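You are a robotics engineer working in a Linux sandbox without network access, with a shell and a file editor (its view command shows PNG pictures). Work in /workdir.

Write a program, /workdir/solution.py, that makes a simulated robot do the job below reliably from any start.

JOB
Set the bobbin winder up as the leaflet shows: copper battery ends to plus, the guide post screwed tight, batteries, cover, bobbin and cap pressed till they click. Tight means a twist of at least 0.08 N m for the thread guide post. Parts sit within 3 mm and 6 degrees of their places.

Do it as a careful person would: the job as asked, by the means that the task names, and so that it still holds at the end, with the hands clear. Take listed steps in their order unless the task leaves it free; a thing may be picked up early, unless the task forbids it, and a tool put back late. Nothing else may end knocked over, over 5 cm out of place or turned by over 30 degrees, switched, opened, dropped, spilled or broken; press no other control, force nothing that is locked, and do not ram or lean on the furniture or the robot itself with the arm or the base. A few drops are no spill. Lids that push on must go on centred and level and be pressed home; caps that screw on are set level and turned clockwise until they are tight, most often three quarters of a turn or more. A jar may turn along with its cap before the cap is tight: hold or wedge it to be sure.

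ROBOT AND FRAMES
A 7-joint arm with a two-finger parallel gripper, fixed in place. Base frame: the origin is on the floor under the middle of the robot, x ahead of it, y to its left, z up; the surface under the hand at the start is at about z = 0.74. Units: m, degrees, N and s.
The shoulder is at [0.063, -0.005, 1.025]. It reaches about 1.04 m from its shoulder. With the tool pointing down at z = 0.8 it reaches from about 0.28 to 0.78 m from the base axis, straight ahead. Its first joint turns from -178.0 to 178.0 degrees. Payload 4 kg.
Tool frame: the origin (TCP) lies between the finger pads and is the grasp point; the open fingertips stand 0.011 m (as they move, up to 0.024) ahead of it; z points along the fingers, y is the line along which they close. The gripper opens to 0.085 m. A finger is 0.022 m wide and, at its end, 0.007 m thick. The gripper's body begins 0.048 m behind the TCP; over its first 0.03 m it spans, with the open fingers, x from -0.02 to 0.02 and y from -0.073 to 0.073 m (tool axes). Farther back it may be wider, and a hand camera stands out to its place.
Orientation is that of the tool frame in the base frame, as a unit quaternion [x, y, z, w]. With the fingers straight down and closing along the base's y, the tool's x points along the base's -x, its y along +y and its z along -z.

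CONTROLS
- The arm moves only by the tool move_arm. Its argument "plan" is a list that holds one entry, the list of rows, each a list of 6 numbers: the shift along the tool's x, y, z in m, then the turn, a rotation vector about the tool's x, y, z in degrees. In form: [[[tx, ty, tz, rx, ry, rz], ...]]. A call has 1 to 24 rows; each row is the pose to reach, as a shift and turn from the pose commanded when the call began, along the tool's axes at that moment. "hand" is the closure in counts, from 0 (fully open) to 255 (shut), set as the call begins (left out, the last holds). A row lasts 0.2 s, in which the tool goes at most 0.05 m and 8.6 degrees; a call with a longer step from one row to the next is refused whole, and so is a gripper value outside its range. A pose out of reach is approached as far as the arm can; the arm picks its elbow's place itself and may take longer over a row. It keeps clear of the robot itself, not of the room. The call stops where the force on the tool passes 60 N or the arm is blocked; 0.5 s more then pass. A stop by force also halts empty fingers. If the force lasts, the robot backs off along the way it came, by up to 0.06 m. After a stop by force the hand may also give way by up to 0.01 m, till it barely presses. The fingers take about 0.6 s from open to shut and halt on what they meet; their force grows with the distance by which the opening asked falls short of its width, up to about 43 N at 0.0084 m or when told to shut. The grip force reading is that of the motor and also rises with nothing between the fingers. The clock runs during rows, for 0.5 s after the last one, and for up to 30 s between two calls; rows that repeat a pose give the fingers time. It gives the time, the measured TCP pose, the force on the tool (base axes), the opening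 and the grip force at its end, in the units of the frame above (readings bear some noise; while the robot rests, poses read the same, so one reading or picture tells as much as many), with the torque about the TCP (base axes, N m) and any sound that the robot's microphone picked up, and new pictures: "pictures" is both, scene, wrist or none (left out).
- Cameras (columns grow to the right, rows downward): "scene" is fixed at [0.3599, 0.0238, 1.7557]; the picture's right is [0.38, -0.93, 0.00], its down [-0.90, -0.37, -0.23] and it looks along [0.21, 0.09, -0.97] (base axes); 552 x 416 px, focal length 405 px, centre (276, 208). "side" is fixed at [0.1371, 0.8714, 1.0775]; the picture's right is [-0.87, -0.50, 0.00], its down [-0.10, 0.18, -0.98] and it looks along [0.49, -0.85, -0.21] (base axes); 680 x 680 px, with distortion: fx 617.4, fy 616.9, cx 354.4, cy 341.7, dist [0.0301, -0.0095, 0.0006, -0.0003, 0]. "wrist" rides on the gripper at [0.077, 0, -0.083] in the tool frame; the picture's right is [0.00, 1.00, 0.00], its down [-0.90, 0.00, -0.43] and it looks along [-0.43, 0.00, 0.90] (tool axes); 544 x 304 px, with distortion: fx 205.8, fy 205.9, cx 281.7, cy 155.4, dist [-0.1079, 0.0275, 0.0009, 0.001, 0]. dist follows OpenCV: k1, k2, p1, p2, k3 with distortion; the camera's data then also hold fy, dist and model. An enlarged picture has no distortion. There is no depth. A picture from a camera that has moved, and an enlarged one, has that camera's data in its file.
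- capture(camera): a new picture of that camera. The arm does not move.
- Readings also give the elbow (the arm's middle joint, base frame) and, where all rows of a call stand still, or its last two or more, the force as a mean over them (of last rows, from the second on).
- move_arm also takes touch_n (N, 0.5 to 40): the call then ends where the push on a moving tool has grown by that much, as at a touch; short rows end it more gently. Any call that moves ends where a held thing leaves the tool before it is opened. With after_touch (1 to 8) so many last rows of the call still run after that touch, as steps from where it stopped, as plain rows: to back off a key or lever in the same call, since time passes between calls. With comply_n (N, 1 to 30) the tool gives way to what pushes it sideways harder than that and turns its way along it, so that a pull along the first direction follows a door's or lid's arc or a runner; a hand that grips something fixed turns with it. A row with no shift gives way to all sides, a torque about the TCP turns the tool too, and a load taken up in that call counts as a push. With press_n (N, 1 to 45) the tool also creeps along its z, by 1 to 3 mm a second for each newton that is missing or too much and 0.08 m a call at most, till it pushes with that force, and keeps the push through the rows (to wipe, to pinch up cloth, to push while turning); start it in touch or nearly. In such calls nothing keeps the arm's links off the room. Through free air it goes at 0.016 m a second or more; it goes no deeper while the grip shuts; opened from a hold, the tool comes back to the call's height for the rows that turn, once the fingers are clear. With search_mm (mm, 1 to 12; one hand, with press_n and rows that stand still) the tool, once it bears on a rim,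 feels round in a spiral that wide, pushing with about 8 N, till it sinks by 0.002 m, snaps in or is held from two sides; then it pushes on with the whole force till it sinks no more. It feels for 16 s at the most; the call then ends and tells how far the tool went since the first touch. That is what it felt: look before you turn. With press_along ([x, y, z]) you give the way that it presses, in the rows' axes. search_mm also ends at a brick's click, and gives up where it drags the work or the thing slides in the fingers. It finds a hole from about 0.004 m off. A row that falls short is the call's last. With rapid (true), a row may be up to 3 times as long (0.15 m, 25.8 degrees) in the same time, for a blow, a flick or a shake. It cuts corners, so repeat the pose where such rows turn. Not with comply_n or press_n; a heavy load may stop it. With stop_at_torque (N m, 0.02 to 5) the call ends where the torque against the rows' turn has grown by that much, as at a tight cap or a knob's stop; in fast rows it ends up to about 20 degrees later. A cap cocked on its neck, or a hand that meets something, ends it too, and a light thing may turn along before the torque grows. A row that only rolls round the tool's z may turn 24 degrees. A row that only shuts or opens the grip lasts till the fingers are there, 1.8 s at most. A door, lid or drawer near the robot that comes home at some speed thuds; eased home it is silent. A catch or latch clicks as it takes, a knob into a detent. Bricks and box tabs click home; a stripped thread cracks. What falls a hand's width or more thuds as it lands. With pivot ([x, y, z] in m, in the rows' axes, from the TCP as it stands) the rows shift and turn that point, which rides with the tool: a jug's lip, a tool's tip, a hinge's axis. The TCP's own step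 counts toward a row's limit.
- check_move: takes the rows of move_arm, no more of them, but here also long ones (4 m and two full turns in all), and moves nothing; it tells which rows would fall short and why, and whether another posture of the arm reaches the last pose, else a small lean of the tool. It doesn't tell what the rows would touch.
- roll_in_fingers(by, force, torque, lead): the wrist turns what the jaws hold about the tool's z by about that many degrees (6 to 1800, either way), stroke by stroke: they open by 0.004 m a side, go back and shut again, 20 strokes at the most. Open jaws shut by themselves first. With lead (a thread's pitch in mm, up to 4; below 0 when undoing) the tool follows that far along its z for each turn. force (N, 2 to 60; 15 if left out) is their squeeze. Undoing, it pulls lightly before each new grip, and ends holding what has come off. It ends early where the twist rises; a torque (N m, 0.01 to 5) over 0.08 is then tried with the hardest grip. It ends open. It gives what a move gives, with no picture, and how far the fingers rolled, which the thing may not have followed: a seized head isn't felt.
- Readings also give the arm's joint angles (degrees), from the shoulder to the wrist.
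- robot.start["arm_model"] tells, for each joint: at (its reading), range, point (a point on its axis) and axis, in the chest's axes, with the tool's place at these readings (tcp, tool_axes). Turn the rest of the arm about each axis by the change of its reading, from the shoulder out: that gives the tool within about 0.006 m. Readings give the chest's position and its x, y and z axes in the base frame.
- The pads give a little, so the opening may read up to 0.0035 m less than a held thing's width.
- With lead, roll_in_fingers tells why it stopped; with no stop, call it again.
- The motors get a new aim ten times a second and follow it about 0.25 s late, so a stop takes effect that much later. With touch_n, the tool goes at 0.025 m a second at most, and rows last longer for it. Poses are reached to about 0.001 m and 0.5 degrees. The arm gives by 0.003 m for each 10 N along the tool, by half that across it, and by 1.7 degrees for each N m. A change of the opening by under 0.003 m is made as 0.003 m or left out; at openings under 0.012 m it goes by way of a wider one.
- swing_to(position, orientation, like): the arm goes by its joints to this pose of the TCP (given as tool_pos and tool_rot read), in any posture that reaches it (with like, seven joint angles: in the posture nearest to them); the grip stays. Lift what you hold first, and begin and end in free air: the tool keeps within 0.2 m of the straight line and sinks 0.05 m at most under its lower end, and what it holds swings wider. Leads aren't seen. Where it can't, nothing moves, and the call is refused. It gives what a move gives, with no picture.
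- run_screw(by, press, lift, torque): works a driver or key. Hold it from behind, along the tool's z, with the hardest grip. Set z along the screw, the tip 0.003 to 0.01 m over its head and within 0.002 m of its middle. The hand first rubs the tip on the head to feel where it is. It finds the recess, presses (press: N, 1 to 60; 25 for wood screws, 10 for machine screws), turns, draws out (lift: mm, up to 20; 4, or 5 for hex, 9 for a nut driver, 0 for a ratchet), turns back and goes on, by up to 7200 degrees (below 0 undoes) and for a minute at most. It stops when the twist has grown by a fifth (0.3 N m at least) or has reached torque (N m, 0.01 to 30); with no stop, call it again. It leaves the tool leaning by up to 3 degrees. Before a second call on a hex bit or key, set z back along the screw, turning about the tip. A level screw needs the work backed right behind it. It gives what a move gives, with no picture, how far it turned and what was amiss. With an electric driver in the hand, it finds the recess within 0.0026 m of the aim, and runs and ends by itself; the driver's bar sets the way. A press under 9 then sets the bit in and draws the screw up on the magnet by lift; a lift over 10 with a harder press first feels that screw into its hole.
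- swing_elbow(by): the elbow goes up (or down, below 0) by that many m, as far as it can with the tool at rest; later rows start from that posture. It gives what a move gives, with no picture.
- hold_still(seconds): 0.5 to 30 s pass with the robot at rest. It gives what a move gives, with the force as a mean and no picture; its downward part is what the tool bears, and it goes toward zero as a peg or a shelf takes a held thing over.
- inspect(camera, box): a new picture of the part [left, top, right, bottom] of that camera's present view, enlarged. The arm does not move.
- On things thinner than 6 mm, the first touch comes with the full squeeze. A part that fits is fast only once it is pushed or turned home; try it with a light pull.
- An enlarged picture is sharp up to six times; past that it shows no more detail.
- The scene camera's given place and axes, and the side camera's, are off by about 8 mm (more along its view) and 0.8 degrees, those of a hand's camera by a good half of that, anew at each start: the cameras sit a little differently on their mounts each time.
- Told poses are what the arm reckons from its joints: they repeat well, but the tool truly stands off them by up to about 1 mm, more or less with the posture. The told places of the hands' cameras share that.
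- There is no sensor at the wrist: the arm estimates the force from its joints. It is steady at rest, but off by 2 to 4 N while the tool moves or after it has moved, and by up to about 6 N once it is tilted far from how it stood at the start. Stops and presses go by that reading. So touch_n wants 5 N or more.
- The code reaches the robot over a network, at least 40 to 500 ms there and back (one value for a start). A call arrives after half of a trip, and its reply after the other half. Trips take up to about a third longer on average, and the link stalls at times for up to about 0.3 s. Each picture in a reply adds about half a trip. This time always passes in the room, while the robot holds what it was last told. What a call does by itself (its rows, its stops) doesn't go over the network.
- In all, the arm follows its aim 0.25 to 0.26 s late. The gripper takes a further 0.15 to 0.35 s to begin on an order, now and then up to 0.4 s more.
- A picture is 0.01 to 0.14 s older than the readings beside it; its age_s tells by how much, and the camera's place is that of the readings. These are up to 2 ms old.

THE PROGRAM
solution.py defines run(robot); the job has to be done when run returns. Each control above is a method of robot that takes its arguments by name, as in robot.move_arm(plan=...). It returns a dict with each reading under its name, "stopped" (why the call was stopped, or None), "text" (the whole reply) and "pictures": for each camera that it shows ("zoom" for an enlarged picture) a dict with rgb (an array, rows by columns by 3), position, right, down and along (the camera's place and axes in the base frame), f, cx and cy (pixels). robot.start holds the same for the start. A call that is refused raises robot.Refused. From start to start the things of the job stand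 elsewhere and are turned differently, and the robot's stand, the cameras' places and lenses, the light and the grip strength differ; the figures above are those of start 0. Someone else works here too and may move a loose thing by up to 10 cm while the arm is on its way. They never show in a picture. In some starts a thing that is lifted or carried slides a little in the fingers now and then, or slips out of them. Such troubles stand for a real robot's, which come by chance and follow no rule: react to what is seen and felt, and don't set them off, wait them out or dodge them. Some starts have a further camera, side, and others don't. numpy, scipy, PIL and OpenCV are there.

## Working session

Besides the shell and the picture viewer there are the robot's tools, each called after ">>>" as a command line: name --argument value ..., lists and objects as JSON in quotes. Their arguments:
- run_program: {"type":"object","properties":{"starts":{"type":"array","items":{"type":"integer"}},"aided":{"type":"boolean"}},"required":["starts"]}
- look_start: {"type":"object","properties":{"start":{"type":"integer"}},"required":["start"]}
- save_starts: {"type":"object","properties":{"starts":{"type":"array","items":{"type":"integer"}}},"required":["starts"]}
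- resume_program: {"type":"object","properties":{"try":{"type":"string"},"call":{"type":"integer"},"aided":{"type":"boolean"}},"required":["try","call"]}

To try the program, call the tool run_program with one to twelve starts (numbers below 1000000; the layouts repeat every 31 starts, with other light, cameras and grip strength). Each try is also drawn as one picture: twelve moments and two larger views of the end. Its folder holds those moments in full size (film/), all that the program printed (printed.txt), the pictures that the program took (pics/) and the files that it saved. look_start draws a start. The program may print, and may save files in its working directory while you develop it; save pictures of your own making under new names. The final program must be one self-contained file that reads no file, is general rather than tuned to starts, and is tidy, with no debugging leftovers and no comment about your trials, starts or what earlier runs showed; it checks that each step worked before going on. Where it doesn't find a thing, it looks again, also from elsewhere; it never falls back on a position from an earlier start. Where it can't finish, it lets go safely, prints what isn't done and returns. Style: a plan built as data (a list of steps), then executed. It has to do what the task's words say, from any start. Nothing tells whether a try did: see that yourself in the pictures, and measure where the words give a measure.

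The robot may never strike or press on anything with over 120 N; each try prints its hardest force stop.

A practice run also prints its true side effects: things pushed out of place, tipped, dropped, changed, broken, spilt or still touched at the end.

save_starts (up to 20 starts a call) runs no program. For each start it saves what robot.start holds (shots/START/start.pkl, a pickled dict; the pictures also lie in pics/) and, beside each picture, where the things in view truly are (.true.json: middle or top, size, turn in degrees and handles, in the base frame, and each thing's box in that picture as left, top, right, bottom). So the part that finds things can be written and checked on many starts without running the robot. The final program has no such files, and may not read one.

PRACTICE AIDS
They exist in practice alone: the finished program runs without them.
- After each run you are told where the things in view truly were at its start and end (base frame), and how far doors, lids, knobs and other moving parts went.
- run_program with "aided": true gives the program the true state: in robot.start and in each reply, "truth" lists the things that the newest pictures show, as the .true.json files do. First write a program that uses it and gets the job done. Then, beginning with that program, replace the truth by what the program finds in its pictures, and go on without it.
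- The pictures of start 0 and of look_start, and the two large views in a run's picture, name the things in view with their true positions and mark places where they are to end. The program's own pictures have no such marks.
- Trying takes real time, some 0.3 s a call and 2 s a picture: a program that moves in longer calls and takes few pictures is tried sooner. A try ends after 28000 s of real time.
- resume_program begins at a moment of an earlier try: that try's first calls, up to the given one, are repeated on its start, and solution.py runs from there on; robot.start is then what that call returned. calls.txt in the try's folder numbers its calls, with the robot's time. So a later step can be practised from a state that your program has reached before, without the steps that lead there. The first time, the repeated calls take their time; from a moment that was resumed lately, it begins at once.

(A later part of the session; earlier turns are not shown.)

```bash
cd /workdir && cat src/70_job.py exp/dev.py
```

```text
# ---------------------------------------------------------------- handling the parts

@dataclass(frozen=True)
class Step:
    """One step of the leaflet; lengths are in mm.

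    seat: the part's middle on the winder. clear: how far over its seat it is free of the winder.
    meets: how far over its seat it comes to rest when it has entered rightly. finish: click, screw or rest.
    """
    words: str
    part: str
    seat: tuple
    clear: float
    meets: float
    finish: str


PLAN = [
    Step("press the first battery in, copper end to plus", "battery", (BAY[0], SLOTS[0], 10.9), 13, 5, "click"),
    Step("press the second battery in, copper end to plus", "battery", (BAY[0], SLOTS[1], 10.9), 13, 5, "click"),
    Step("press the cover on", "cover", (*BAY, 12), 19, 5, "click"),
    Step("screw the guide post tight", "post", (*STUD, 19), 9, 4, "screw"),
    Step("press the bobbin on its spindle", "bobbin", (*SPINDLE, 13.3), 13, 1.5, "click"),
    Step("put the spool on its pin", "spool", (*PIN, 21), 55, 0, "rest"),
    Step("press the cap on", "cap", (*PIN, 50), 13, 2.3, "click"),
]
TIGHT = 0.12  # N m: half as much again as the job asks
HOVER = 0.05  # m over a grasp


class Job(Pilot):
    """Carries out steps: takes a part, turns it the right way up if need be, mounts it and checks it."""

    def easiest(self, options, openings, part):
        """Of (price, tool pose, anything) options, the least awkward one, as (cost, tool pose, anything)."""
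        best = (np.inf, None, None)
        for floor, price, tool, extra in sorted(((o[0] + strain(o[1]), *o) for o in options), key=lambda o: o[0]):
            if floor >= best[0]:
                break
            cost = price + self.awkwardness(tool, openings, (part,))
            if cost < best[0] and strain(tool.moved(0.08 * Z), allowance=1) < np.inf:
                best = (cost, tool, extra)
        return best

    def placing(self, hold, targets):
        """The easiest way to bring a held part to one of the targets: (cost, tool pose, the part's pose)."""
        poses = [target @ spin for target in targets for spin in hold.part.kind.spins()]
        return self.easiest([(0, pose @ hold.pose.inv, pose) for pose in poses], hold.openings, hold.part)

    def grasping(self, part, targets, slants):
        """The easiest grasp with which a part can also be brought to one of the targets: (tool pose, hold)."""
        kind, best = part.kind, (np.inf, None)
        upward = part.pose.R.T @ Z
        level = part.pose if len(kind.widths) > 1 else part.pose @ Pose(R=turn(Z, heading(upward)))
        for width, slant in itertools.product(kind.widths, slants):
            options = []
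            for spin in kind.spins():
                pose = level @ spin
                tool = pose @ kind.grasp(width, slant)
                up = Z - tool.R[:, 1] * tool.R[2, 1]
                options += [(0.12 * lift, tool.moved(lift * MM * up), pose) for lift in (0, 2, 4, 6) if tool.axis[2] < 0]
            cost, tool, pose = self.easiest(options, (width * MM, (width + 13) * MM), part)
            if cost < best[0]:
                hold = Hold(part, tool.inv @ pose, width * MM)
                cost += self.placing(hold, targets)[0] + 0.5 * (width != kind.widths[0])
                best = min(best, (cost, (tool, hold)), key=lambda pair: pair[0])
        return best[1]

    def spots(self, part, upright):
        """Poses on free places of the mat: upright, or lying with the top end more or less toward the robot."""
        return [part.shape.resting(spot, R) for spot in self.room.free_spots(part) for R in
                ([np.eye(3)] if upright else
                 [turn(Z, heading(-outward(spot)) + swing) @ turn(Y, 90) for swing in (-50, 0, 50)])]

    def pick(self, tool, hold):
        """Take a part, and note how it sits in the fingers."""
        arm, part = self.arm, hold.part
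        arm.jaws(hold.width + 0.013)
        self.travel(tool.moved(HOVER * Z))
        part.pose = tool @ hold.pose
        if not self.confirm(part, part.pose.p, 2 * part.shape.radius + 0.02):
            raise Trouble(f"the {part.name} is no longer where it was")
        tool = part.pose @ hold.pose.inv
        arm.move(tool.moved(0.02 * Z))
        if arm.feel(tool, 8, step=0.003):
            raise Trouble(f"the fingers met something on the way to the {part.name}")
        arm.jaws(0)
        if abs(arm.width - hold.width) > 0.003:
            arm.jaws(hold.width + 0.013)
            raise Trouble(f"the {part.name} was not gripped as planned")
        taken = arm.pose.inv @ part.pose
        across = taken.R[:, np.abs(taken.R[1]).argmax()]
        hold.pose = Pose(taken.p * (1, 0, 1), align(across * np.sign(across[1]), Y) @ taken.R)
        hold.seen = self.see_held(hold, hold.pose, (2, 1.2, 0.7, 0.4))[1]
        self.hold = hold
        if part.name == "battery":
            self.room.vacated.append(part.pose.p)
        arm.move(tool.moved(HOVER * Z), step=0.015)

    def see_held(self, hold, guess, reaches):
        """The support for the held part, and its pose in the tool's axes as the camera sees it."""
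        tool, shape = self.arm.pose, hold.part.shape
        view = self.arm.look(tool(guess.p), 2 * shape.radius + 0.012)
        pose = fit(shape, tool @ guess, [view], reaches, give=(0.004, 3e-4, 0.004, 0.3, 8, 0.3), frame=tool.R)
        return support(shape, pose, [view]), tool.inv @ pose

    def check_hold(self):
        """Follow a part that has slid in the fingers."""
        hold = self.hold
        if self.arm.width < hold.width - 0.004:
            raise Trouble(f"the {hold.part.name} has slipped out of the fingers")
        score, seen = max((self.see_held(hold, hold.seen, reaches) for reaches in
                           ((1.2, 0.7, 0.4), (6, 4, 2, 1.2, 0.7, 0.4))), key=lambda pair: pair[0])
        slid = np.linalg.norm(seen.p - hold.seen.p) > 0.6 * MM or np.linalg.norm(turn_of(seen.R @ hold.seen.R.T)) > 2
        if slid and score > 0.3:
            hold.pose, hold.seen = seen @ hold.seen.inv @ hold.pose, seen

    def let_go(self, rise):
        """Open the fingers a little and lift them off."""
        self.arm.jaws(self.hold.openings[1])
        self.hold.part.pose, self.hold = self.arm.pose @ self.hold.pose, None
        self.arm.move(self.arm.pose.moved(rise * Z), step=0.012)

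    def set_down(self, targets):
        """Set the held part down on one of the targets."""
        _, tool, target = self.placing(self.hold, targets)
        if tool is None:
            raise Trouble(f"there is no room to set the {self.hold.part.name} down")
        self.travel(tool.moved(0.035 * Z))
        self.check_hold()
        tool = target @ self.hold.pose.inv
        self.arm.move(tool.moved(0.01 * Z))
        self.arm.feel(tool.moved(-0.008 * Z), 6, step=0.0012)
        self.let_go(HOVER)

    def seat_of(self, step):
        """A step's seat in the winder's axes; a battery's copper end goes to the plus mark."""
        return Pose(np.array(step.seat) * MM, turn(Y, 90) if step.part == "battery" else None)

    def fetch(self, step, part):
        """Get the part into the fingers in a way that suits its seat, by way of the mat if need be."""
        natural = 90 if step.part == "battery" else 0
        for _ in range(4):
            self.locate(part)
            seats = [self.room.winder.pose @ self.seat_of(step)]
            ready = angle(part.pose.axis, Z) < 5 and self.room.elbow_room(part.pose.p[None], (part,))[0] > 0.03
            most = 10 if step.finish == "screw" else 30 if natural else 20
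            slants = [sign * (natural + lean) for lean in range(-most, most + 1, 5) for sign in {1, -1 if natural else 1}]
            grasp = self.grasping(part, seats, slants)
            if grasp:
                self.pick(*grasp)
                return
            for upright, slants in ((not natural, range(-125, 126, 5)), (False, range(-140, 141, 10))):
                targets = self.spots(part, upright)
                grasp = self.grasping(part, targets, slants)
                if grasp:
                    self.pick(*grasp)
                    self.set_down(targets)
                    break
            else:
                raise Trouble(f"the {part.name} cannot be reached")
        raise Trouble(f"the {part.name} could not be turned the right way")

    def line_up(self, step):
        """Bring the held part over its seat and measure both there. Gives the tool's pose with the part home."""
        winder = self.room.winder
        for _ in range(3):
            _, tool, target = self.placing(self.hold, [winder.pose @ self.seat_of(step)])
            if tool is None:
                raise Trouble(f"the {step.part} cannot be brought to its seat as it is held")
            seat = winder.pose.inv @ target
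            self.travel(tool.moved((step.clear + 25) * MM * Z))
            self.check_hold()
            if self.confirm(winder, (target.p + winder.pose.p) / 2, 0.13):
                return winder.pose @ seat @ self.hold.pose.inv
            self.locate(winder)
        raise Trouble("the winder was not found under the hand")

    def enter(self, step, home):
        """Lower the part till it rests, trying round about if it lands on a rim."""
        arm = self.arm
        ring = [turn(Z, a) @ X * r * MM for r in (1.3, 2.6) for a in (0, 180, 60, 240, 120, 300)]
        arm.move(home.moved((step.clear + 12) * MM * Z))
        for shift in [np.zeros(3), *ring]:
            aim = home.moved(shift)
            arm.move(aim.moved((step.clear + 3) * MM * Z))
            arm.feel(aim.moved(-0.004 * Z), 6, step=0.0015)
            if arm.pose.p[2] - home.p[2] < (step.meets + 2.5) * MM:
                return
            arm.move(Pose((*arm.pose.p[:2], home.p[2] + (step.clear + 6) * MM), arm.pose.R))
        raise Trouble(f"the {step.part} would not enter its seat")

    def press(self, forces):
        """Press straight down, harder each time, till something clicks. Tells whether it has."""
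        clicks = self.arm.clicks
        for force in forces:
            self.arm.feel(self.arm.pose.moved(-(12 + 0.35 * force) * MM * Z), force, step=MM)
            if self.arm.clicks > clicks:
                return True
        return False

    def screw(self, part):
        """Turn the post clockwise in strokes as long as there is room for, till it is tight."""
        arm, begin = self.arm, self.arm.pose
        longest = 140 if angle(begin.axis, -Z) < 2.5 else 30
        stroke = 30
        while stroke < longest and self.awkwardness(begin @ Pose(R=turn(Z, stroke + 10)), [0.033], (part,)) < np.inf:
            stroke += 10
        for _ in range(1700 // stroke):
            if arm.twist(stroke, TIGHT):
                return True
            arm.move(Pose((*begin.p[:2], arm.pose.p[2]), begin.R))
        return False

    def height_over_seat(self, part):
        """How far a mounted part stands over its seat, seen from two sides; None if it is not there."""
        winder = self.room.winder
        views = self.close_views(winder.pose(part.seat.p), 0.11)
        winder.pose = fit(self.room.looks(winder), winder.pose, views, (5, 3, 1.5, 0.8, 0.5), (0.01, 0.01, 0.002, 1, 1, 5))
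        pose = fit(part.shape, winder.pose @ part.seat, views, (4, 2.5, 1.5, 0.8, 0.5), (0.001, 0.001, 0.005, 1, 1, 1))
        return (winder.pose.inv(pose.p) - part.seat.p)[2] if support(part.shape, pose, views) > 0.3 else None

    def finish_again(self, step, part, height):
        """Go back to a part that is in its seat but not home: turn it further, or press on its top."""
        kind, screwed = part.kind, step.finish == "screw"
        slant = 90 if step.part == "battery" else 0
        width = kind.widths[0] * MM if screwed else 0.008
        pose = self.room.winder.pose @ part.seat
        top = (part.shape.points @ pose.R[2]).max() + fingertip(width)
        options = []
        for spin, lean in itertools.product(kind.spins(), (0, 10, -10, 20, -20)):
            tool = pose @ spin @ kind.grasp(kind.widths[0], slant + lean)
            options.append((0, (tool if screwed else Pose(pose.p + top * Z, tool.R)).moved(max(0, height) * Z), None))
        tool = self.easiest(options, (width, width + 0.011 * screwed), part)[1]
        if tool is None:
            raise Trouble(f"the {part.name} cannot be reached on its seat")
        self.arm.jaws(width + 0.011 * screwed)
        self.travel(tool.moved(0.035 * Z))
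        self.arm.move(tool.moved(0.015 * Z))
        self.arm.feel(tool, 6)
        done = self.screw(part) if screwed else self.press((25, 40))
        self.arm.move(self.arm.pose.moved(HOVER * Z), step=0.012)
        return done

    def mount(self, step, part):
        """One attempt at a step, up to the check that it has worked."""
        if not part.seat:
            self.fetch(step, part)
            clicks = self.arm.clicks
            self.enter(step, self.line_up(step))
            part.seat = self.seat_of(step)
            if step.finish == "screw":
                self.hold = None
                part.fast = self.screw(part)
                self.arm.move(self.arm.pose.moved(HOVER * Z), step=0.012)
            else:
                part.fast = step.finish == "rest" or self.arm.clicks > clicks or self.press((14, 24, 34))
                self.let_go(HOVER)
        for _ in range(3):
            height = self.height_over_seat(part)
            if height is None:
                part.seat = part.pose = None
                raise Trouble(f"the {part.name} is not on its seat")
            if part.fast and height < 1.5 * MM:
                return
            part.fast = self.finish_again(step, part, height) or part.fast
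        raise Trouble(f"the {part.name} would not go home")

    def recover(self):
        """Get the hand up and empty, setting down what it still holds."""
        arm = self.arm
        if self.hold and arm.width < self.hold.width - 0.004:
            self.hold.part.pose, self.hold = None, None
        arm.move(arm.pose.moved(Z * max(0.01, self.room.table + 0.13 - arm.pose.p[2])), step=0.012)
        if self.hold:
            self.set_down(self.spots(self.hold.part, True) + self.spots(self.hold.part, False))

    def carry_out(self, step, part):
        """Do a step, starting afresh after each trouble."""
        for tries_left in range(5, -1, -1):
            try:
                self.mount(step, part)
                return
            except Trouble as trouble:
                print(f"{step.words}: {trouble}")
                self.recover()
                if not tries_left:
                    raise


def run(robot):
    job = Job(robot, [step.part for step in PLAN])
    done = 0
    try:
        job.survey()
        for step, part in zip(PLAN, job.room.parts):
            job.carry_out(step, part)
            done += 1
        job.travel(next(job.vantages()))
    except (Trouble, robot.Refused) as trouble:
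        print(f"Stopped: {trouble}.")
    print("Not done: " + "; ".join(step.words for step in PLAN[done:]) if done < len(PLAN) else "All steps are done.")


# ======== dev wrapper
import time as _time, traceback as _tb
np.set_printoptions(precision=1, suppress=True, linewidth=200)
_S = dict(clock=0, truth={}, ims=[], depth=0, calls=0)
_NAMES = {'battery': 'battery', 'cover': 'battery cover', 'post': 'thread guide post', 'bobbin': 'empty bobbin', 'spool': 'winding spool', 'cap': 'spool cap', 'winder': 'bobbin winder'}
_print = print
def _p(*a):
    with open('dev.txt', 'a') as f: _print(f"[{_S['clock']:4.0f} #{_S['calls']}]", *a, file=f)
def print(*a): _p('>>>', *a); _print(*a)
def _P(pose): return 'None' if pose is None else f"{pose.p * 1000} tilt {angle(pose.axis, Z):.1f} az {heading(pose.axis if angle(pose.axis, Z) > 20 else pose.R[:, 0]):.1f}"
def _T(tool): s = stance(tool); return f"{s[:3] * 1000} tilt {angle(tool.axis, -Z):.0f} roll {s[5]:.0f}"
def _true(name, p):
    c = [t for t in _S['truth'].get(_NAMES.get(name), [])]
    if not c or p is None: return ''
    t = min(c, key=lambda t: np.linalg.norm(t['centre'] - p))
    return f"err {(p - t['centre']) * 1000} true tilt {t.get('tilt')}"
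class _Robot:
    def __init__(s, r): s.r = r; s.start = r.start; s.Refused = r.Refused
    def __getattr__(s, n):
        def f(**k):
            r = getattr(s.r, n)(**k); _S['calls'] += 1
            _S['clock'] = r.get('clock', _S['clock'])
            g = {}
            for t in r.get('truth', []): g.setdefault(t['name'], []).append(t)
            _S['truth'].update(g)
            if 'joint angles' in r: _S['q'] = r['joint angles']
            ex = [l[:110] for l in r['text'].split('\n') if l.startswith(('heard', 'stopped', 'fingers', 'strokes')) or 'out of reach' in l] if n != 'inspect' else []
            ex = [l for l in ex if 'as much as was asked' not in l]
            if ex: _p('  !', n, ex, 'w', r.get('width'), 'q', _S.get('q'))
            return r
        return f
def _draw(view, shape, pose, tag):
    im = np.clip(view.rgb[..., ::-1] * 1.1, 0, 255).astype(np.uint8).copy()
    o = shape.outline(pose, view, 7)
    if len(o):
        d, c = view.edges(o, 3)
        for p, dd, cc in zip(o.pixel, d, c): cv2.circle(im, tuple((p * 16).astype(int)), 20, (0, 255, 0) if cc > 0.5 and abs(dd) < 2 else (0, 0, 255), -1, cv2.LINE_AA, 4)
    im = cv2.resize(im[:, 72:472], (300, 228), interpolation=cv2.INTER_AREA)
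    cv2.putText(im, f"#{_S['calls']} {tag}", (2, 12), 0, 0.42, (0, 255, 255), 1); _S['ims'].append(im)
_support = support
def support(shape, pose, views):
    s = _support(shape, pose, views); _S['last'] = (s, shape, pose, views); return s
def _wrap(cls, name, say, nest=False):
    f = getattr(cls, name)
    def g(self, *a, **k):
        t = _time.process_time(); pre = say(self, a, None, True)
        _S['depth'] += nest
        try: r = f(self, *a, **k)
        finally: _S['depth'] -= nest
        m = say(self, a, r, pre)
        if m: _p(name, m, f"({_time.process_time() - t:.1f}s)" if _time.process_time() - t > 1 else '')
        return r
    setattr(cls, name, g)
def _after(fn): return lambda s, a, r, pre: None if pre is True else fn(s, a, r)
def _rec(s, a, r):
    if r[1] is not None: _draw(a[1][-1], s.looks(a[0]), r[1], f"{a[0].name} {len(a[1])}v {r[0]:.2f}")
    return f"{a[0].name} {len(a[1])}v {r[0]:.2f} {_P(r[1])} {_true(a[0].name, r[1] and r[1].p)}"
_wrap(Room, 'recognise', _after(_rec))
def _last(tag):
    sc, shape, pose, views = _S['last']; _draw(views[-1], shape, pose, f"{tag} {sc:.2f}"); return f"{sc:.2f}"
_wrap(Pilot, 'calibrate', _after(lambda s, a, r: f"{_last('calib')} mount {s.arm.mount.p * 1000} {turn_of(s.arm.mount.R).round(2).tolist()} table {s.room.table * 1000:.1f} W {_P(s.room.winder.pose)} {_true('winder', s.room.winder.pose.p)}"))
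_wrap(Pilot, 'confirm', lambda s, a, r, pre: a[0].pose if pre is True else f"{a[0].name} {r} {_last('confirm')} shift {(_S['last'][2].p - pre.p) * 1000} turn {turn_of(_S['last'][2].R @ pre.R.T)}")
_wrap(Job, 'grasping', _after(lambda s, a, r: f"{a[0].name} to {len(a[1])} targets: " + (f"{_T(r[0])} slant {angle(r[1].pose.axis, -Z):.0f} w {r[1].width * 1000:.0f}" if r else 'none')))
_wrap(Job, 'see_held', _after(lambda s, a, r: f"{_last('held')} d {(r[1].p - a[1].p) * 1000} turn {turn_of(r[1].R @ a[1].R.T)} w {s.arm.width * 1000:.1f}"))
_wrap(Job, 'line_up', _after(lambda s, a, r: (_S.update(home=r), f"{_T(r)} q {_S.get('q')}")[1]))
_wrap(Job, 'set_down', _after(lambda s, a, r: f"{_T(s.arm.pose)}"))
def _feel(s, a, r, pre):
    if pre is True: return None
    h = _S.get('home')
    near = h is not None and np.linalg.norm((s.pose.p - h.p)[:2]) < 0.006
    return f"{a[1]}N touch {r} " + (f"from home {(s.pose.p - h.p) * 1000}" if near else f"from goal {(s.pose.p - a[0].p) * 1000}")
_wrap(Arm, 'feel', _feel)
_wrap(Arm, 'twist', _after(lambda s, a, r: f"{a[0]} {r} {_T(s.pose)}" if r or a[0] > 50 else None))
_wrap(Job, 'height_over_seat', _after(lambda s, a, r: f"{a[0].name} {_last('seat')} {r if r is None else round(r * 1000, 2)} off {(s.room.winder.pose.inv(_S['last'][2].p) - a[0].seat.p) * 1000} {_true(a[0].name, _S['last'][2].p)}"))
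_wrap(Job, 'finish_again', _after(lambda s, a, r: f"{r}"))
_run = run
def run(robot):
    try: _run(_Robot(robot))
    except Exception: _tb.print_exc()
    finally:
        ims = _S['ims']
        for k in range(0, len(ims), 30):
            part = ims[k:k + 30]; part += [part[0] * 0] * (-len(part) % 6)
            cv2.imwrite(f'sheet{k // 30}.jpg', np.vstack([np.hstack(part[i:i + 6]) for i in range(0, len(part), 6)]))
        _p('cpu', round(_time.process_time()))
```

```bash
cd /workdir && cat runs/015_start31/dev.txt | cut -c1-220; ls runs/015_start31 runs/015_start36
```

```text
[   8 #3] recognise mat 1v 0.97 [637.3 126.3 750.9] tilt 0.2 az -0.3  
[  10 #5] recognise leaflet 1v 0.88 [841.3 221.5 740.9] tilt 20.0 az -3.5  
[  10 #7] recognise winder 1v 0.90 [653.5 105.4 779.3] tilt 0.2 az 92.2 err [  2.5   5.4 -11.7] true tilt 0 
[  23 #14] calibrate 0.88 mount [ 4.1  0.9 -1.9] [-0.24, 0.4, -0.63] table 742.4 W [650.3  99.3 781.4] tilt 0.1 az 92.8 err [-0.7 -0.7 -9.6] true tilt 0 
[  26 #16] recognise leaflet 1v 0.87 [835.5 216.8 742.6] tilt 20.0 az -2.5  
[  27 #19] recognise cover 1v 0.59 [478.5  -2.3 753.7] tilt 0.4 az 8.3 err [-0.5 -2.3  1.7] true tilt 0 
[  27 #20] recognise cover 1v 0.20 [588.1 -43.6 764.5] tilt 1.5 az 90.1 err [109.1 -43.6  12.5] true tilt 0 
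[  27 #21] recognise cover 1v 0.20 [ 802.4 -242.3  756. ] tilt 4.0 az 165.7 err [ 323.4 -242.3    4. ] true tilt 0 
[  27 #22] recognise cover 1v 0.14 [486.5  -0.6 755.6] tilt 1.0 az 9.0 err [ 7.5 -0.6  3.6] true tilt 0 
[  27 #23] recognise cover 1v 0.31 [452.2  -9.6 755.6] tilt 5.0 az 7.1 err [-26.8  -9.6   3.6] true tilt 0 
[  27 #24] recognise cover 1v 0.34 [622.9 153.7 793.7] tilt 9.5 az 90.9 err [143.9 153.7  41.7] true tilt 0 
[  27 #25] recognise cover 1v 0.31 [658.4 118.  794.9] tilt 15.6 az 86.1 err [179.4 118.   42.9] true tilt 0 
[  27 #27] recognise spool 1v 0.36 [642.5 142.6 797.6] tilt 92.8 az 91.3 err [ 160.5 -187.4   36.6] true tilt 0 
[  27 #28] recognise spool 1v 0.23 [ 759.2 -232.4  763.7] tilt 12.0 az 0.6 err [ 277.2 -562.4    2.7] true tilt 0 
[  27 #29] recognise spool 1v 0.12 [ 798.5 -210.3  763.5] tilt 3.8 az -3.5 err [ 316.5 -540.3    2.5] true tilt 0 
[  27 #30] recognise spool 1v 0.27 [660.3 145.1 796.5] tilt 83.1 az 0.9 err [ 178.3 -184.9   35.5] true tilt 0 
[  27 #31] recognise spool 1v 0.15 [720.1  19.8 767.2] tilt 88.2 az -1.6 err [ 238.1 -310.2    6.2] true tilt 0 
[  27 #32] recognise spool 1v 0.17 [806.3 275.3 758.2] tilt 86.0 az 166.4 err [324.3 -54.7  -2.8] true tilt 0 
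[  27 #33] recognise spool 1v 0.28 [584.3 -63.6 767.4] tilt 88.8 az -1.4 err [ 102.3 -393.6    6.4] true tilt 0 
[  33 #36] recognise spool 1v 0.92 [481.4 327.6 762.8] tilt 0.2 az 0.2 err [-0.6 -2.4  1.8] true tilt 0 
[  36 #39] recognise battery 1v 0.90 [563.4 -71.  758.8] tilt 90.0 az -89.9 err [ 0.4 -1.   2.8] true tilt 9 
[  36 #41] recognise battery 1v 0.79 [613.6 -70.7 758.9] tilt 89.2 az -90.1 err [ 0.6 -0.7  2.9] true tilt 9 
[  36 #43] recognise post 1v 0.86 [521.8 209.1 762.4] tilt 89.6 az -135.2 err [-1.2 -1.9  2.4] true tilt 90 
[  36 #45] recognise cap 1v 1.00 [487.7 144.2 750.9] tilt 0.2 az -0.5 err [-1.3 -1.8  2.9] true tilt 0 
[  36 #47] recognise bobbin 1v 0.98 [790.7 280.5 747.3] tilt 0.4 az 4.1 err [-1.3  0.5  1.3] true tilt 0 
[  48 #51] recognise battery 2v 0.73 [562.  -70.3 760. ] tilt 90.0 az -89.5 err [-1.  -0.3  4. ] true tilt 9 
[  48 #51] grasping battery to 1 targets: [562.  -70.3 779.8] tilt 0 roll -82 slant 90 w 14 
[  55 #54] confirm battery True 0.90 shift [-0.4 -1.2 -0. ] turn [-0.  -0.  -0.3] 
[  58 #56] feel 8N touch False from goal [-0.4  0.   0.3] 
[  59 #58] see_held 0.89 d [-0.1  0.7  0.4] turn [-0. -0.  0.] w 13.7 
[  68 #62] see_held 0.76 d [-1.4 -0.   0.6] turn [-0.  -0.3 -0. ] w 13.7 
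[  68 #63] see_held 0.76 d [-1.4 -0.   0.5] turn [ 0.  -0.3 -0. ] w 13.7 
[  68 #64] confirm winder True 0.90 shift [0.8 0.3 0.1] turn [ 0.   0.  -0.1] 
[  68 #64] line_up [659.5 149.3 812.7] tilt 0 roll 79 q [6.3, 53.0, -17.3, 61.8, 15.2, 67.3, 69.9] 
[  73 #67] feel 6N touch True from home [ 0.1 -0.   6.2] 
[  76 #68]   ! move_arm ['heard: snap'] w 0.0137 q [6.3, 55.3, -16.9, 64.0, 15.7, 62.5, 69.3]
[  76 #68] feel 14N touch True from home [-0.2 -0.   1.2] 
[  84 #74] height_over_seat battery 0.71 2.06 off [-0.8 -0.   2.1] err [-0.7 -2.7  5.1] true tilt 9 
[  92 #78] feel 6N touch False from home [-0.4 -2.1 13. ] 
[  97 #79] feel 25N touch False from home [ 1.8 -1.6  6.3] 
[ 102 #80] feel 40N touch False from home [ 0.5 -1.2  1.6] 
[ 104 #81]   ! move_arm ['stopped in row 6: the held thing left the tool; the commanded pose is now the measured one'] w 0.0052 q [5.6, 54.5, -18.4, 62.7, 16.5, 65.2, 69.5]
[ 104 #81] >>> press the first battery in, copper end to plus: stopped in row 6: the held thing left the tool; the commanded pose is now the measured one
[ 110 #86] height_over_seat battery 0.72 1.52 off [-0.8  0.1  1.5] err [-0.7 -2.7  4.2] true tilt 49 
[ 118 #90] feel 6N touch False from home [ 0.8 -2.7 12.9] 
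[ 123 #91] feel 25N touch False from home [ 2.3 -1.9  5.7] 
[ 128 #92] feel 40N touch False from home [ 1.1 -1.4  0.8] 
[ 130 #93]   ! move_arm ['stopped in row 6: the held thing left the tool; the commanded pose is now the measured one'] w 0.0056 q [5.2, 54.8, -19.4, 62.7, 17.7, 65.2, 68.9]
[ 130 #93] >>> press the first battery in, copper end to plus: stopped in row 6: the held thing left the tool; the commanded pose is now the measured one
[ 136 #98] height_over_seat battery 0.76 1.79 off [-0.9  0.2  1.8] err [-1.2 -2.3  4.5] true tilt 107 
[ 144 #102] feel 6N touch False from home [-0.3 -1.6 13.3] 
[ 149 #103] feel 25N touch False from home [ 0.1 -1.4  4.8] 
[ 151 #104]   ! move_arm ['stopped in row 10: the force on the tool passed its limit at 60 N (the readings are from after the stop); the '] w 0.0144 q [4.8, 56.9, -20.1, 63.8, 19.0, 62.4, 68.2]
[ 151 #104] >>> press the first battery in, copper end to plus: stopped in row 10: the force on the tool passed its limit at 60 N (the readings are from after the stop); the commanded pose is now the measured one
[ 153 #105]   ! move_arm ['heard: pop'] w 0.0144 q [4.8, 52.4, -21.1, 59.6, 17.6, 70.9, 69.4]
[ 158 #109] height_over_seat battery 0.12 None off [ 0.9 -0.  -8.5] err [  45.7   61.9 -103.6] true tilt 121 
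[ 158 #109] >>> press the first battery in, copper end to plus: the battery is not on its seat
[ 162 #113] recognise battery 1v 0.29 [469.8 136.8 749.8] tilt 91.8 az -3.1 err [-144.2  206.8   -6.2] true tilt 9 
[ 162 #114] recognise battery 1v 0.42 [470.4 107.8 749.6] tilt 90.0 az 1.0 err [-143.6  177.8   -6.4] true tilt 9 
[ 162 #115] recognise battery 1v 0.16 [396.9 135.5 749.7] tilt 90.4 az 179.7 err [-217.1  205.5   -6.3] true tilt 9 
[ 162 #116] recognise battery 1v 0.34 [438.6 137.1 749.8] tilt 92.3 az -176.7 err [-175.4  207.1   -6.2] true tilt 9 
[ 162 #117] recognise battery 1v 0.23 [792.6 280.3 749.6] tilt 88.7 az 118.5 err [178.6 350.3  -6.4] true tilt 9 
[ 162 #118] recognise battery 1v 0.32 [673.8 162.5 786.8] tilt 112.0 az -177.7 err [ 59.8 232.5  30.8] true tilt 9 
[ 162 #119] recognise battery 1v 0.21 [423.4 141.2 749.5] tilt 92.5 az 167.5 err [-190.6  211.2   -6.5] true tilt 9 
[ 169 #123] recognise battery 2v 0.15 [490.1 125.4 749.1] tilt 89.2 az 101.7 err [ 23.1  93.4 -94.9] true tilt 121 
[ 172 #126] recognise battery 1v 0.26 [469.1 138.4 749.7] tilt 91.0 az -6.6 err [-144.9  208.4   -6.3] true tilt 9 
[ 172 #127] recognise battery 1v 0.37 [470.1 111.  749.7] tilt 90.7 az 12.8 err [-143.9  181.    -6.3] true tilt 9 
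[ 172 #128] recognise battery 1v 0.41 [439.3 109.  749.7] tilt 91.9 az -178.1 err [-174.7  179.    -6.3] true tilt 9 
[ 172 #129] recognise battery 1v 0.33 [438.3 139.2 750.1] tilt 90.9 az -176.1 err [-175.7  209.2   -5.9] true tilt 9 
[ 172 #130] recognise battery 1v 0.16 [394.6 137.5 749.8] tilt 90.2 az 179.7 err [-219.4  207.5   -6.2] true tilt 9 
[ 172 #131] recognise battery 1v 0.21 [793.5 280.9 749.8] tilt 88.0 az 118.6 err [179.5 350.9  -6.2] true tilt 9 
[ 172 #132] recognise battery 1v 0.36 [673.9 162.6 786.8] tilt 112.0 az -178.0 err [ 59.9 232.6  30.8] true tilt 9 
[ 177 #135] recognise battery 1v 0.49 [480.6 307.8 749.6] tilt 89.5 az 1.3 err [ -38.4   -9.2 -228.4] true tilt 119 
[ 177 #136] recognise battery 1v 0.33 [425.3 306.6 749.6] tilt 89.0 az -178.9 err [ -93.7   -9.4 -228.4] true tilt 119 
[ 177 #137] recognise battery 1v 0.35 [471.4 338.9 749.2] tilt 91.4 az -92.8 err [ -47.6   21.9 -229.8] true tilt 119 
[ 177 #138] recognise battery 1v 0.52 [479.5 307.7 749.8] tilt 93.6 az 1.7 err [ -39.5   -9.3 -229.2] true tilt 119 
[ 177 #139] recognise battery 1v 0.20 [793.8 278.5 749.8] tilt 88.5 az 83.0 err [ 274.8  -38.5 -229.2] true tilt 119 
[ 177 #140] recognise battery 1v 0.30 [506.9 140.4 749.5] tilt 93.6 az 0.3 err [-107.1  210.4   -6.5] true tilt 9 
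[ 177 #141] recognise battery 1v 0.21 [612.1 162.  787.4] tilt 84.6 az 6.6 err [ -1.9 232.   31.4] true tilt 9 
[ 184 #145] recognise battery 2v 0.14 [475.7 327.  744.9] tilt 90.4 az -133.0 err [ 57.7  61.  -99.1] true tilt 121 
[ 187 #148] recognise battery 1v 0.30 [470.3 138.5 749.4] tilt 91.6 az -9.2 err [-143.7  208.5   -6.6] true tilt 9 
[ 187 #149] recognise battery 1v 0.30 [470.7 112.3 749.8] tilt 90.6 az 10.4 err [-143.3  182.3   -6.2] true tilt 9 
[ 187 #150] recognise battery 1v 0.49 [441.8 109.3 749.8] tilt 93.4 az -178.7 err [-172.2  179.3   -6.2] true tilt 9 
[ 187 #151] recognise battery 1v 0.27 [423.  145.7 749.8] tilt 91.1 az 161.3 err [-191.   215.7   -6.2] true tilt 9 
[ 187 #152] recognise battery 1v 0.33 [673.6 162.6 787. ] tilt 112.5 az -177.5 err [ 59.6 232.6  31. ] true tilt 9 
[ 187 #153] recognise battery 1v 0.22 [791.4 282.  749.6] tilt 88.9 az -60.2 err [177.4 352.   -6.4] true tilt 9 
[ 187 #154] recognise battery 1v 0.37 [449.7 105.7 749.6] tilt 89.1 az 92.4 err [-164.3  175.7   -6.4] true tilt 9 
[ 194 #158] recognise battery 2v 0.11 [430.2 117.3 740.4] tilt 97.7 az -90.9 err [  61.2  -14.7 -102.6] true tilt 121 
[ 197 #161] recognise battery 1v 0.30 [469.8 139.5 749.9] tilt 97.0 az 1.9 err [-144.2  209.5   -6.1] true tilt 9 
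[ 197 #162] recognise battery 1v 0.40 [471.5 110.2 749.6] tilt 90.7 az 12.6 err [-142.5  180.2   -6.4] true tilt 9 
[ 197 #163] recognise battery 1v 0.27 [673.9 162.2 787.2] tilt 110.0 az -178.7 err [ 59.9 232.2  31.2] true tilt 9 
[ 197 #164] recognise battery 1v 0.36 [440.9 138.5 749.9] tilt 92.1 az -177.4 err [-173.1  208.5   -6.1] true tilt 9 
[ 197 #165] recognise battery 1v 0.25 [427.1 144.5 749.7] tilt 90.8 az 155.2 err [-186.9  214.5   -6.3] true tilt 9 
[ 197 #166] recognise battery 1v 0.20 [391.7 130.8 749.6] tilt 80.4 az -134.8 err [-222.3  200.8   -6.4] true tilt 9 
[ 197 #167] recognise battery 1v 0.31 [656.1 143.1 787.7] tilt 86.1 az 94.7 err [ 42.1 213.1  31.7] true tilt 9 
[ 202 #170] recognise battery 1v 0.35 [424.7 307.  749.5] tilt 92.6 az -178.6 err [ -93.3   -9.  -229.5] true tilt 119 
[ 202 #171] recognise battery 1v 0.20 [794.3 280.1 749.6] tilt 89.8 az -98.9 err [ 276.3  -35.9 -229.4] true tilt 119 
[ 202 #172] recognise battery 1v 0.29 [456.4 336.6 749.6] tilt 93.0 az -87.8 err [ -61.6   20.6 -229.4] true tilt 119 
[ 202 #173] recognise battery 1v 0.28 [454.3 -39.6 749.6] tilt 87.9 az -173.7 err [-159.7   30.4   -6.4] true tilt 9 
[ 202 #174] recognise battery 1v 0.08 [614.5 155.2 787.4] tilt 89.7 az 24.4 err [  0.5 225.2  31.4] true tilt 9 
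[ 202 #175] recognise battery 1v 0.25 [455.2 -39.3 749.7] tilt 80.9 az 179.3 err [-158.8   30.7   -6.3] true tilt 9 
[ 207 #178] recognise battery 1v 0.37 [482.6 -91.4 749.6] tilt 92.5 az 2.0 err [-131.4  -21.4   -6.4] true tilt 9 
[ 207 #179] recognise battery 1v 0.13 [613.8 164.1 787. ] tilt 89.7 az -19.3 err [ -0.2 234.1  31. ] true tilt 9 
[ 207 #180] recognise battery 1v 0.39 [457.  -96.2 749.7] tilt 89.0 az 93.2 err [-157.   -26.2   -6.3] true tilt 9 
[ 207 #181] recognise battery 1v 0.30 [481.6 -65.9 749.6] tilt 92.9 az 1.4 err [-132.4    4.1   -6.4] true tilt 9 
[ 207 #182] recognise battery 1v 0.33 [474.2 -62.3 749.5] tilt 91.7 az -91.6 err [-139.8    7.7   -6.5] true tilt 9 
[ 207 #183] recognise battery 1v 0.19 [480.5 373.5 749.5] tilt 82.0 az -4.9 err [-133.5  443.5   -6.5] true tilt 9 
[ 207 #184] recognise battery 1v 0.24 [672.6 165.2 787.2] tilt 110.3 az -178.4 err [ 58.6 235.2  31.2] true tilt 9 
[ 212 #187] recognise battery 1v 0.27 [630.  176.  787.2] tilt 97.2 az -85.8 err [ 16.  246.   31.2] true tilt 9 
[ 212 #188] recognise battery 1v 0.36 [674.8 163.2 786.7] tilt 108.5 az -176.8 err [ 60.8 233.2  30.7] true tilt 9 
[ 212 #189] recognise battery 1v 0.21 [381.2 123.8 749.5] tilt 87.0 az -98.1 err [-232.8  193.8   -6.5] true tilt 9 
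[ 212 #190] recognise battery 1v 0.33 [632.2 141.8 788.1] tilt 85.1 az 94.4 err [ 18.2 211.8  32.1] true tilt 9 
[ 212 #191] recognise battery 1v 0.32 [452.  -24.6 749.7] tilt 92.0 az -82.0 err [-162.    45.4   -6.3] true tilt 9 
[ 212 #192] recognise battery 1v 0.22 [450.5 126.9 749.5] tilt 88.9 az -92.3 err [-163.5  196.9   -6.5] true tilt 9 
[ 212 #193] recognise battery 1v 0.25 [378.5 125.7 749.6] tilt 91.5 az 104.4 err [-235.5  195.7   -6.4] true tilt 9 
[ 212 #193] >>> press the first battery in, copper end to plus: the battery was not found
[ 217 #197] recognise battery 1v 0.28 [474.3 140.3 749.6] tilt 91.2 az -112.6 err [-139.7  210.3   -6.4] true tilt 9 
[ 217 #198] recognise battery 1v 0.31 [469.6 110.3 749.6] tilt 90.9 az 8.7 err [-144.4  180.3   -6.4] true tilt 9 
[ 217 #199] recognise battery 1v 0.30 [469.7 109.5 749.5] tilt 91.7 az 5.4 err [-144.3  179.5   -6.5] true tilt 9 
[ 217 #200] recognise battery 1v 0.30 [450.7 142.6 749.9] tilt 90.4 az 20.9 err [-163.3  212.6   -6.1] true tilt 9 
[ 217 #201] recognise battery 1v 0.18 [396.3 137.  749.8] tilt 89.2 az 178.7 err [-217.7  207.    -6.2] true tilt 9 
[ 217 #202] recognise battery 1v 0.68 [412.8 152.7 749.7] tilt 90.8 az -3.8 err [-201.2  222.7   -6.3] true tilt 9 
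[ 224 #206] recognise battery 2v 0.26 [429.9 166.  745.1] tilt 84.6 az 90.3 err [ 90.9  -0.  -98.9] true tilt 121 
[ 227 #209] recognise battery 1v 0.42 [468.  110.7 749.8] tilt 90.7 az 1.8 err [-146.   180.7   -6.2] true tilt 9 
[ 227 #210] recognise battery 1v 0.26 [473.3 142.  749.6] tilt 90.3 az -111.5 err [-140.7  212.    -6.4] true tilt 9 
[ 227 #211] recognise battery 1v 0.41 [464.5 110.3 749.7] tilt 92.0 az 0.4 err [-149.5  180.3   -6.3] true tilt 9 
[ 227 #212] recognise battery 1v 0.31 [462.9 142.3 749.6] tilt 92.2 az -99.6 err [-151.1  212.3   -6.4] true tilt 9 
[ 227 #213] recognise battery 1v 0.17 [394.8 139.  749.7] tilt 88.5 az 179.3 err [-219.2  209.    -6.3] true tilt 9 
[ 227 #214] recognise battery 1v 0.24 [792.7 280.7 749.6] tilt 89.7 az 120.5 err [178.7 350.7  -6.4] true tilt 9 
[ 227 #215] recognise battery 1v 0.28 [656.4 143.3 787.5] tilt 85.9 az 94.6 err [ 42.4 213.3  31.5] true tilt 9 
[ 232 #218] recognise battery 1v 0.56 [479.3 306.2 749.7] tilt 93.2 az 2.2 err [ -38.7  -10.8 -228.3] true tilt 119 
[ 232 #219] recognise battery 1v 0.20 [456.6 332.4 749.9] tilt 91.2 az 176.4 err [ -61.4   15.4 -228.1] true tilt 119 
[ 232 #220] recognise battery 1v 0.33 [424.9 304.4 749.7] tilt 89.4 az -177.9 err [ -93.1  -12.6 -228.3] true tilt 119 
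[ 232 #221] recognise battery 1v 0.19 [794.1 280.  749.7] tilt 89.5 az -99.0 err [ 276.1  -37.  -228.3] true tilt 119 
[ 232 #222] recognise battery 1v 0.13 [632.9 139.7 787.4] tilt 91.4 az 92.8 err [ 18.9 209.7  31.4] true tilt 9 
[ 232 #223] recognise battery 1v 0.27 [454.1 -39.6 749.7] tilt 88.9 az -172.8 err [-159.9   30.4   -6.3] true tilt 9 
[ 232 #224] recognise battery 1v 0.20 [793.4 278.4 749.5] tilt 88.4 az 82.3 err [ 275.4  -38.6 -228.5] true tilt 119 
[ 238 #228] recognise battery 2v 0.13 [479.6 322.8 751.7] tilt 93.8 az -114.7 err [ 61.6  59.8 -92.3] true tilt 121 
[ 242 #231] recognise battery 1v 0.34 [469.4 138.4 749.6] tilt 90.2 az -2.6 err [-144.6  208.4   -6.4] true tilt 9 
[ 242 #232] recognise battery 1v 0.54 [470.2 109.  749.7] tilt 92.2 az 1.0 err [-143.8  179.    -6.3] true tilt 9 
[ 242 #233] recognise battery 1v 0.48 [470.6 109.3 749.7] tilt 90.6 az 1.9 err [-143.4  179.3   -6.3] true tilt 9 
[ 242 #234] recognise battery 1v 0.19 [392.7 132.  749.7] tilt 84.1 az -135.2 err [-221.3  202.    -6.3] true tilt 9 
[ 242 #235] recognise battery 1v 0.33 [673.6 162.8 786.9] tilt 112.4 az -177.3 err [ 59.6 232.8  30.9] true tilt 9 
[ 242 #236] recognise battery 1v 0.22 [409.1 142.  749.6] tilt 84.7 az 25.6 err [-204.9  212.    -6.4] true tilt 9 
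[ 242 #237] recognise battery 1v 0.35 [437.5 138.4 750. ] tilt 90.1 az -176.4 err [-176.5  208.4   -6. ] true tilt 9 
[ 248 #241] recognise battery 2v 0.15 [490.4 125.6 748.9] tilt 89.1 az 101.7 err [ 24.4  92.6 -95.1] true tilt 121 
[ 251 #244] recognise battery 1v 0.26 [469.2 138.2 749.4] tilt 90.7 az -0.5 err [-144.8  208.2   -6.6] true tilt 9 
[ 251 #245] recognise battery 1v 0.36 [469.4 111.  749.4] tilt 90.8 az 9.6 err [-144.6  181.    -6.6] true tilt 9 
[ 251 #246] recognise battery 1v 0.21 [409.2 142.  749.6] tilt 87.1 az 25.1 err [-204.8  212.    -6.4] true tilt 9 
[ 251 #247] recognise battery 1v 0.21 [791.4 281.9 749.7] tilt 88.5 az -59.6 err [177.4 351.9  -6.3] true tilt 9 
[ 251 #248] recognise battery 1v 0.43 [437.  138.5 749.8] tilt 91.1 az -178.6 err [-177.   208.5   -6.2] true tilt 9 
[ 251 #249] recognise battery 1v 0.29 [673.6 160.7 786.9] tilt 112.2 az -176.6 err [ 59.6 230.7  30.9] true tilt 9 
[ 258 #253] recognise battery 2v 0.18 [424.8 143.8 741.3] tilt 93.3 az -90.2 err [  61.8  -11.2 -102.7] true tilt 121 
[ 258 #253] >>> press the first battery in, copper end to plus: the battery was not found
[ 260 #254] >>> Stopped: the battery was not found.
[ 260 #254] >>> Not done: press the first battery in, copper end to plus; press the second battery in, copper end to plus; press the cover on; screw the guide post tight; press the bobbin on its spindle; put the spool on
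[ 260 #254] cpu 40
runs/015_start31:
calls.txt
dev.txt
film
film.png
pics
printed.txt
sheet0.jpg
sheet1.jpg
sheet2.jpg
sheet3.jpg
sheet4.jpg
solution.py

runs/015_start36:
calls.txt
dev.txt
film
film.png
pics
printed.txt
sheet0.jpg
sheet1.jpg
solution.py
```

View /workdir/runs/015_start36/sheet1.jpg

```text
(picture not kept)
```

```bash
cd /workdir && grep -v "1v 0\.[0-3]" runs/015_start36/dev.txt | cut -c1-170 | awk '!/post 2v|grasping post/ || n++ < 8'
```

```text
[   8 #3] recognise mat 1v 0.86 [582.1 200.8 756.7] tilt 0.2 az -0.9  
[  11 #5] recognise leaflet 1v 0.81 [768.3 367.2 740.8] tilt 20.0 az 1.6  
[  13 #8] recognise winder 1v 0.84 [564.5 203.8 787.1] tilt 0.1 az -91.0 err [-0.5  3.8 -3.9] true tilt 0 
[  27 #15] calibrate 0.87 mount [4.9 0.5 9.5] [0.08, -0.11, -0.57] table 740.7 W [565.4 200.3 779.7] tilt 0.1 az -90.4 err [  0.4   0.3 -11.3] true tilt 0 
[  29 #17] recognise leaflet 1v 0.79 [762.3 366.  740.7] tilt 20.0 az 2.3  
[  31 #20] recognise cover 1v 0.61 [682.9  46.6 761.5] tilt 3.9 az 134.3 err [0.9 0.6 0.5] true tilt 0 
[  31 #22] recognise spool 1v 0.91 [468.8 396.3 770.5] tilt 0.2 az -0.5 err [-0.2  0.3  0.5] true tilt 0 
[  31 #24] recognise battery 1v 0.89 [559.8  10.4 757.2] tilt 89.7 az -90.7 err [-0.2  0.4  1.2] true tilt 9 
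[  31 #26] recognise battery 1v 0.94 [509.9  10.8 757.1] tilt 89.8 az -90.7 err [-0.1 -0.2  1.1] true tilt 9 
[  31 #28] recognise post 1v 0.55 [717.4 253.5 752.3] tilt 88.3 az -73.2 err [-5.6 15.5  1.3] true tilt 90 
[  31 #30] recognise post 1v 0.77 [723.2 238.  751.4] tilt 90.3 az 107.2 err [0.2 0.  0.4] true tilt 90 
[  31 #32] recognise cap 1v 1.00 [426.  160.  748.6] tilt 0.2 az 1.4 err [-0.   0.   0.6] true tilt 0 
[  31 #34] recognise bobbin 1v 0.99 [475.5 116.8 754.9] tilt 0.5 az -1.4 err [ 0.5 -0.2 -0.1] true tilt 0 
[  47 #38] recognise battery 2v 0.81 [560.   10.8 757.5] tilt 90.9 az -90.4 err [0.  0.8 1.5] true tilt 9 
[  47 #38] grasping battery to 1 targets: [560.   10.5 777.3] tilt 1 roll 88 slant 90 w 14 
[  54 #41] confirm battery True 0.87 shift [-0.2  0.2 -0. ] turn [-0.  0.  0.] 
[  58 #43] feel 8N touch False from goal [-0.4  0.1  0.5] 
[  59 #45] see_held 0.94 d [-0.3  0.1  0.3] turn [ 0.  -1.5 -0.1] w 14.4 
[  63 #48] see_held 0.86 d [ 0.1 -0.3 -0.3] turn [-0.   0.3  0. ] w 14.4 
[  63 #49] see_held 0.86 d [ 0.1 -0.3 -0.3] turn [-0.   0.3  0. ] w 14.4 
[  63 #50] confirm winder True 0.91 shift [-0.2  0.   0.1] turn [-0. -0. -0.] 
[  63 #50] line_up [554.1 152.6 811. ] tilt 0 roll 72 q [-15.0, 56.5, -63.1, 86.5, 52.3, 69.7, 33.1] 
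[  68 #53] feel 6N touch True from home [0.3 0.5 6.5] 
[  72 #54]   ! move_arm ['heard: snap'] w 0.0144 q [-14.1, 59.0, -60.1, 88.5, 54.5, 65.3, 31.6]
[  72 #54] feel 14N touch True from home [0.5 0.4 1. ] 
[  79 #60] height_over_seat battery 0.81 0.3 off [-0.3  0.1  0.3] err [0.4 1.  0.1] true tilt 9 
[  85 #64] recognise battery 2v 0.85 [510.2  11.4 756.8] tilt 89.9 az -90.5 err [0.2 0.4 0.8] true tilt 9 
[  85 #64] grasping battery to 1 targets: [510.2  11.4 776.6] tilt 0 roll 88 slant 90 w 14 (1.2s)
[  92 #67] confirm battery True 0.91 shift [-0.4 -0.2  0. ] turn [-0.   0.   0.2] 
[  96 #69] feel 8N touch False from goal [-0.1 -0.1  0. ] 
[  98 #71] see_held 0.96 d [ 0.3  0.2 -0.4] turn [-0.   0.  -0.2] w 14.4 
[ 102 #74] see_held 0.76 d [-0.7 -0.4  0.4] turn [ 0.  -1.3  0. ] w 14.4 
[ 102 #75] see_held 0.76 d [-0.7 -0.5  0.4] turn [ 0.  -1.2  0. ] w 14.4 
[ 102 #76] confirm winder True 0.84 shift [-0.2  0.2  0.1] turn [-0.  0. -0.] 
[ 102 #76] line_up [585.4 152.7 810.4] tilt 15 roll 73 q [-6.6, 64.7, -56.3, 59.7, 40.5, 89.0, 50.1] 
[ 107 #79] feel 6N touch True from home [ 0.  -0.5  4.9] 
[ 110 #80]   ! move_arm ['heard: snap'] w 0.0144 q [-7.3, 67.0, -54.7, 62.0, 41.0, 84.1, 49.7]
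[ 110 #80] feel 14N touch True from home [-0.2 -0.6 -0.1] 
[ 119 #86] height_over_seat battery 0.79 1.48 off [-0.4  0.   1.5] err [0.2 1.  1.3] true tilt 24 
[ 123 #90] recognise cover 2v 0.84 [682.3  46.7 762. ] tilt 2.4 az 131.9 err [0.3 0.7 1. ] true tilt 0 
[ 123 #90] grasping cover to 1 targets: [682.3  46.7 777.5] tilt 0 roll -52 slant 0 w 55 
[ 128 #93] confirm cover True 0.81 shift [ 0.1 -0.2  0. ] turn [-0.  -0.  -0.1] 
[ 132 #95] feel 8N touch False from goal [0.2 1.  0. ] 
[ 134 #97] see_held 0.75 d [-0.  -0.5 -0.3] turn [-0.2 -0.2 -0. ] w 55.3 
[ 140 #100] see_held 0.72 d [-0.1  0.5  0. ] turn [-0.1  0.3  0. ] w 55.3 
[ 140 #101] see_held 0.72 d [-0.1  0.5 -0.1] turn [-0.1  0.3  0. ] w 55.3 
[ 140 #102] confirm winder True 0.85 shift [-0.5 -0.   0. ] turn [ 0.  0. -0.] 
[ 140 #102] line_up [566.9 152.5 808.2] tilt 0 roll 73 q [-10.9, 53.5, -54.2, 82.7, 44.9, 67.6, 39.3] 
[ 147 #105] feel 6N touch True from home [ 0.1 -0.1  1.7] 
[ 150 #106] feel 14N touch True from home [ 0.5 -0.1  1.6] 
[ 154 #107]   ! move_arm ['heard: snap'] w 0.0553 q [-10.5, 56.1, -51.2, 85.8, 47.0, 61.4, 37.9]
[ 154 #107] feel 24N touch True from home [ 0.2 -0.3  0.2] 
[ 162 #113] height_over_seat cover 0.78 0.28 off [0.  0.1 0.3] err [0.3 0.7 1.2] true tilt 0 
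[ 166 #117] recognise post 2v 0.85 [723.4 238.6 751.8] tilt 89.9 az 107.4 err [0.4 0.6 0.8] true tilt 90 
[ 166 #117] grasping post to 1 targets: none 
[ 166 #117] grasping post to 3 targets: none (1.9s)
[ 166 #117] grasping post to 9 targets: none (1.1s)
[ 166 #117] >>> screw the guide post tight: the post cannot be reached
[ 175 #122] recognise post 2v 0.85 [723.2 238.4 752.4] tilt 90.2 az 107.4 err [0.2 0.4 1.4] true tilt 90 
[ 175 #122] grasping post to 1 targets: none 
[ 175 #122] grasping post to 3 targets: none (1.8s)
[ 175 #122] grasping post to 9 targets: none (1.1s)
[ 175 #122] >>> screw the guide post tight: the post cannot be reached
[ 183 #127] >>> screw the guide post tight: the post cannot be reached
[ 192 #132] >>> screw the guide post tight: the post cannot be reached
[ 200 #137] >>> screw the guide post tight: the post cannot be reached
[ 208 #142] >>> screw the guide post tight: the post cannot be reached
[ 213 #143] >>> Stopped: the post cannot be reached.
[ 213 #143] >>> Not done: screw the guide post tight; press the bobbin on its spindle; put the spool on its pin; press the cap on
[ 213 #143] cpu 39
```

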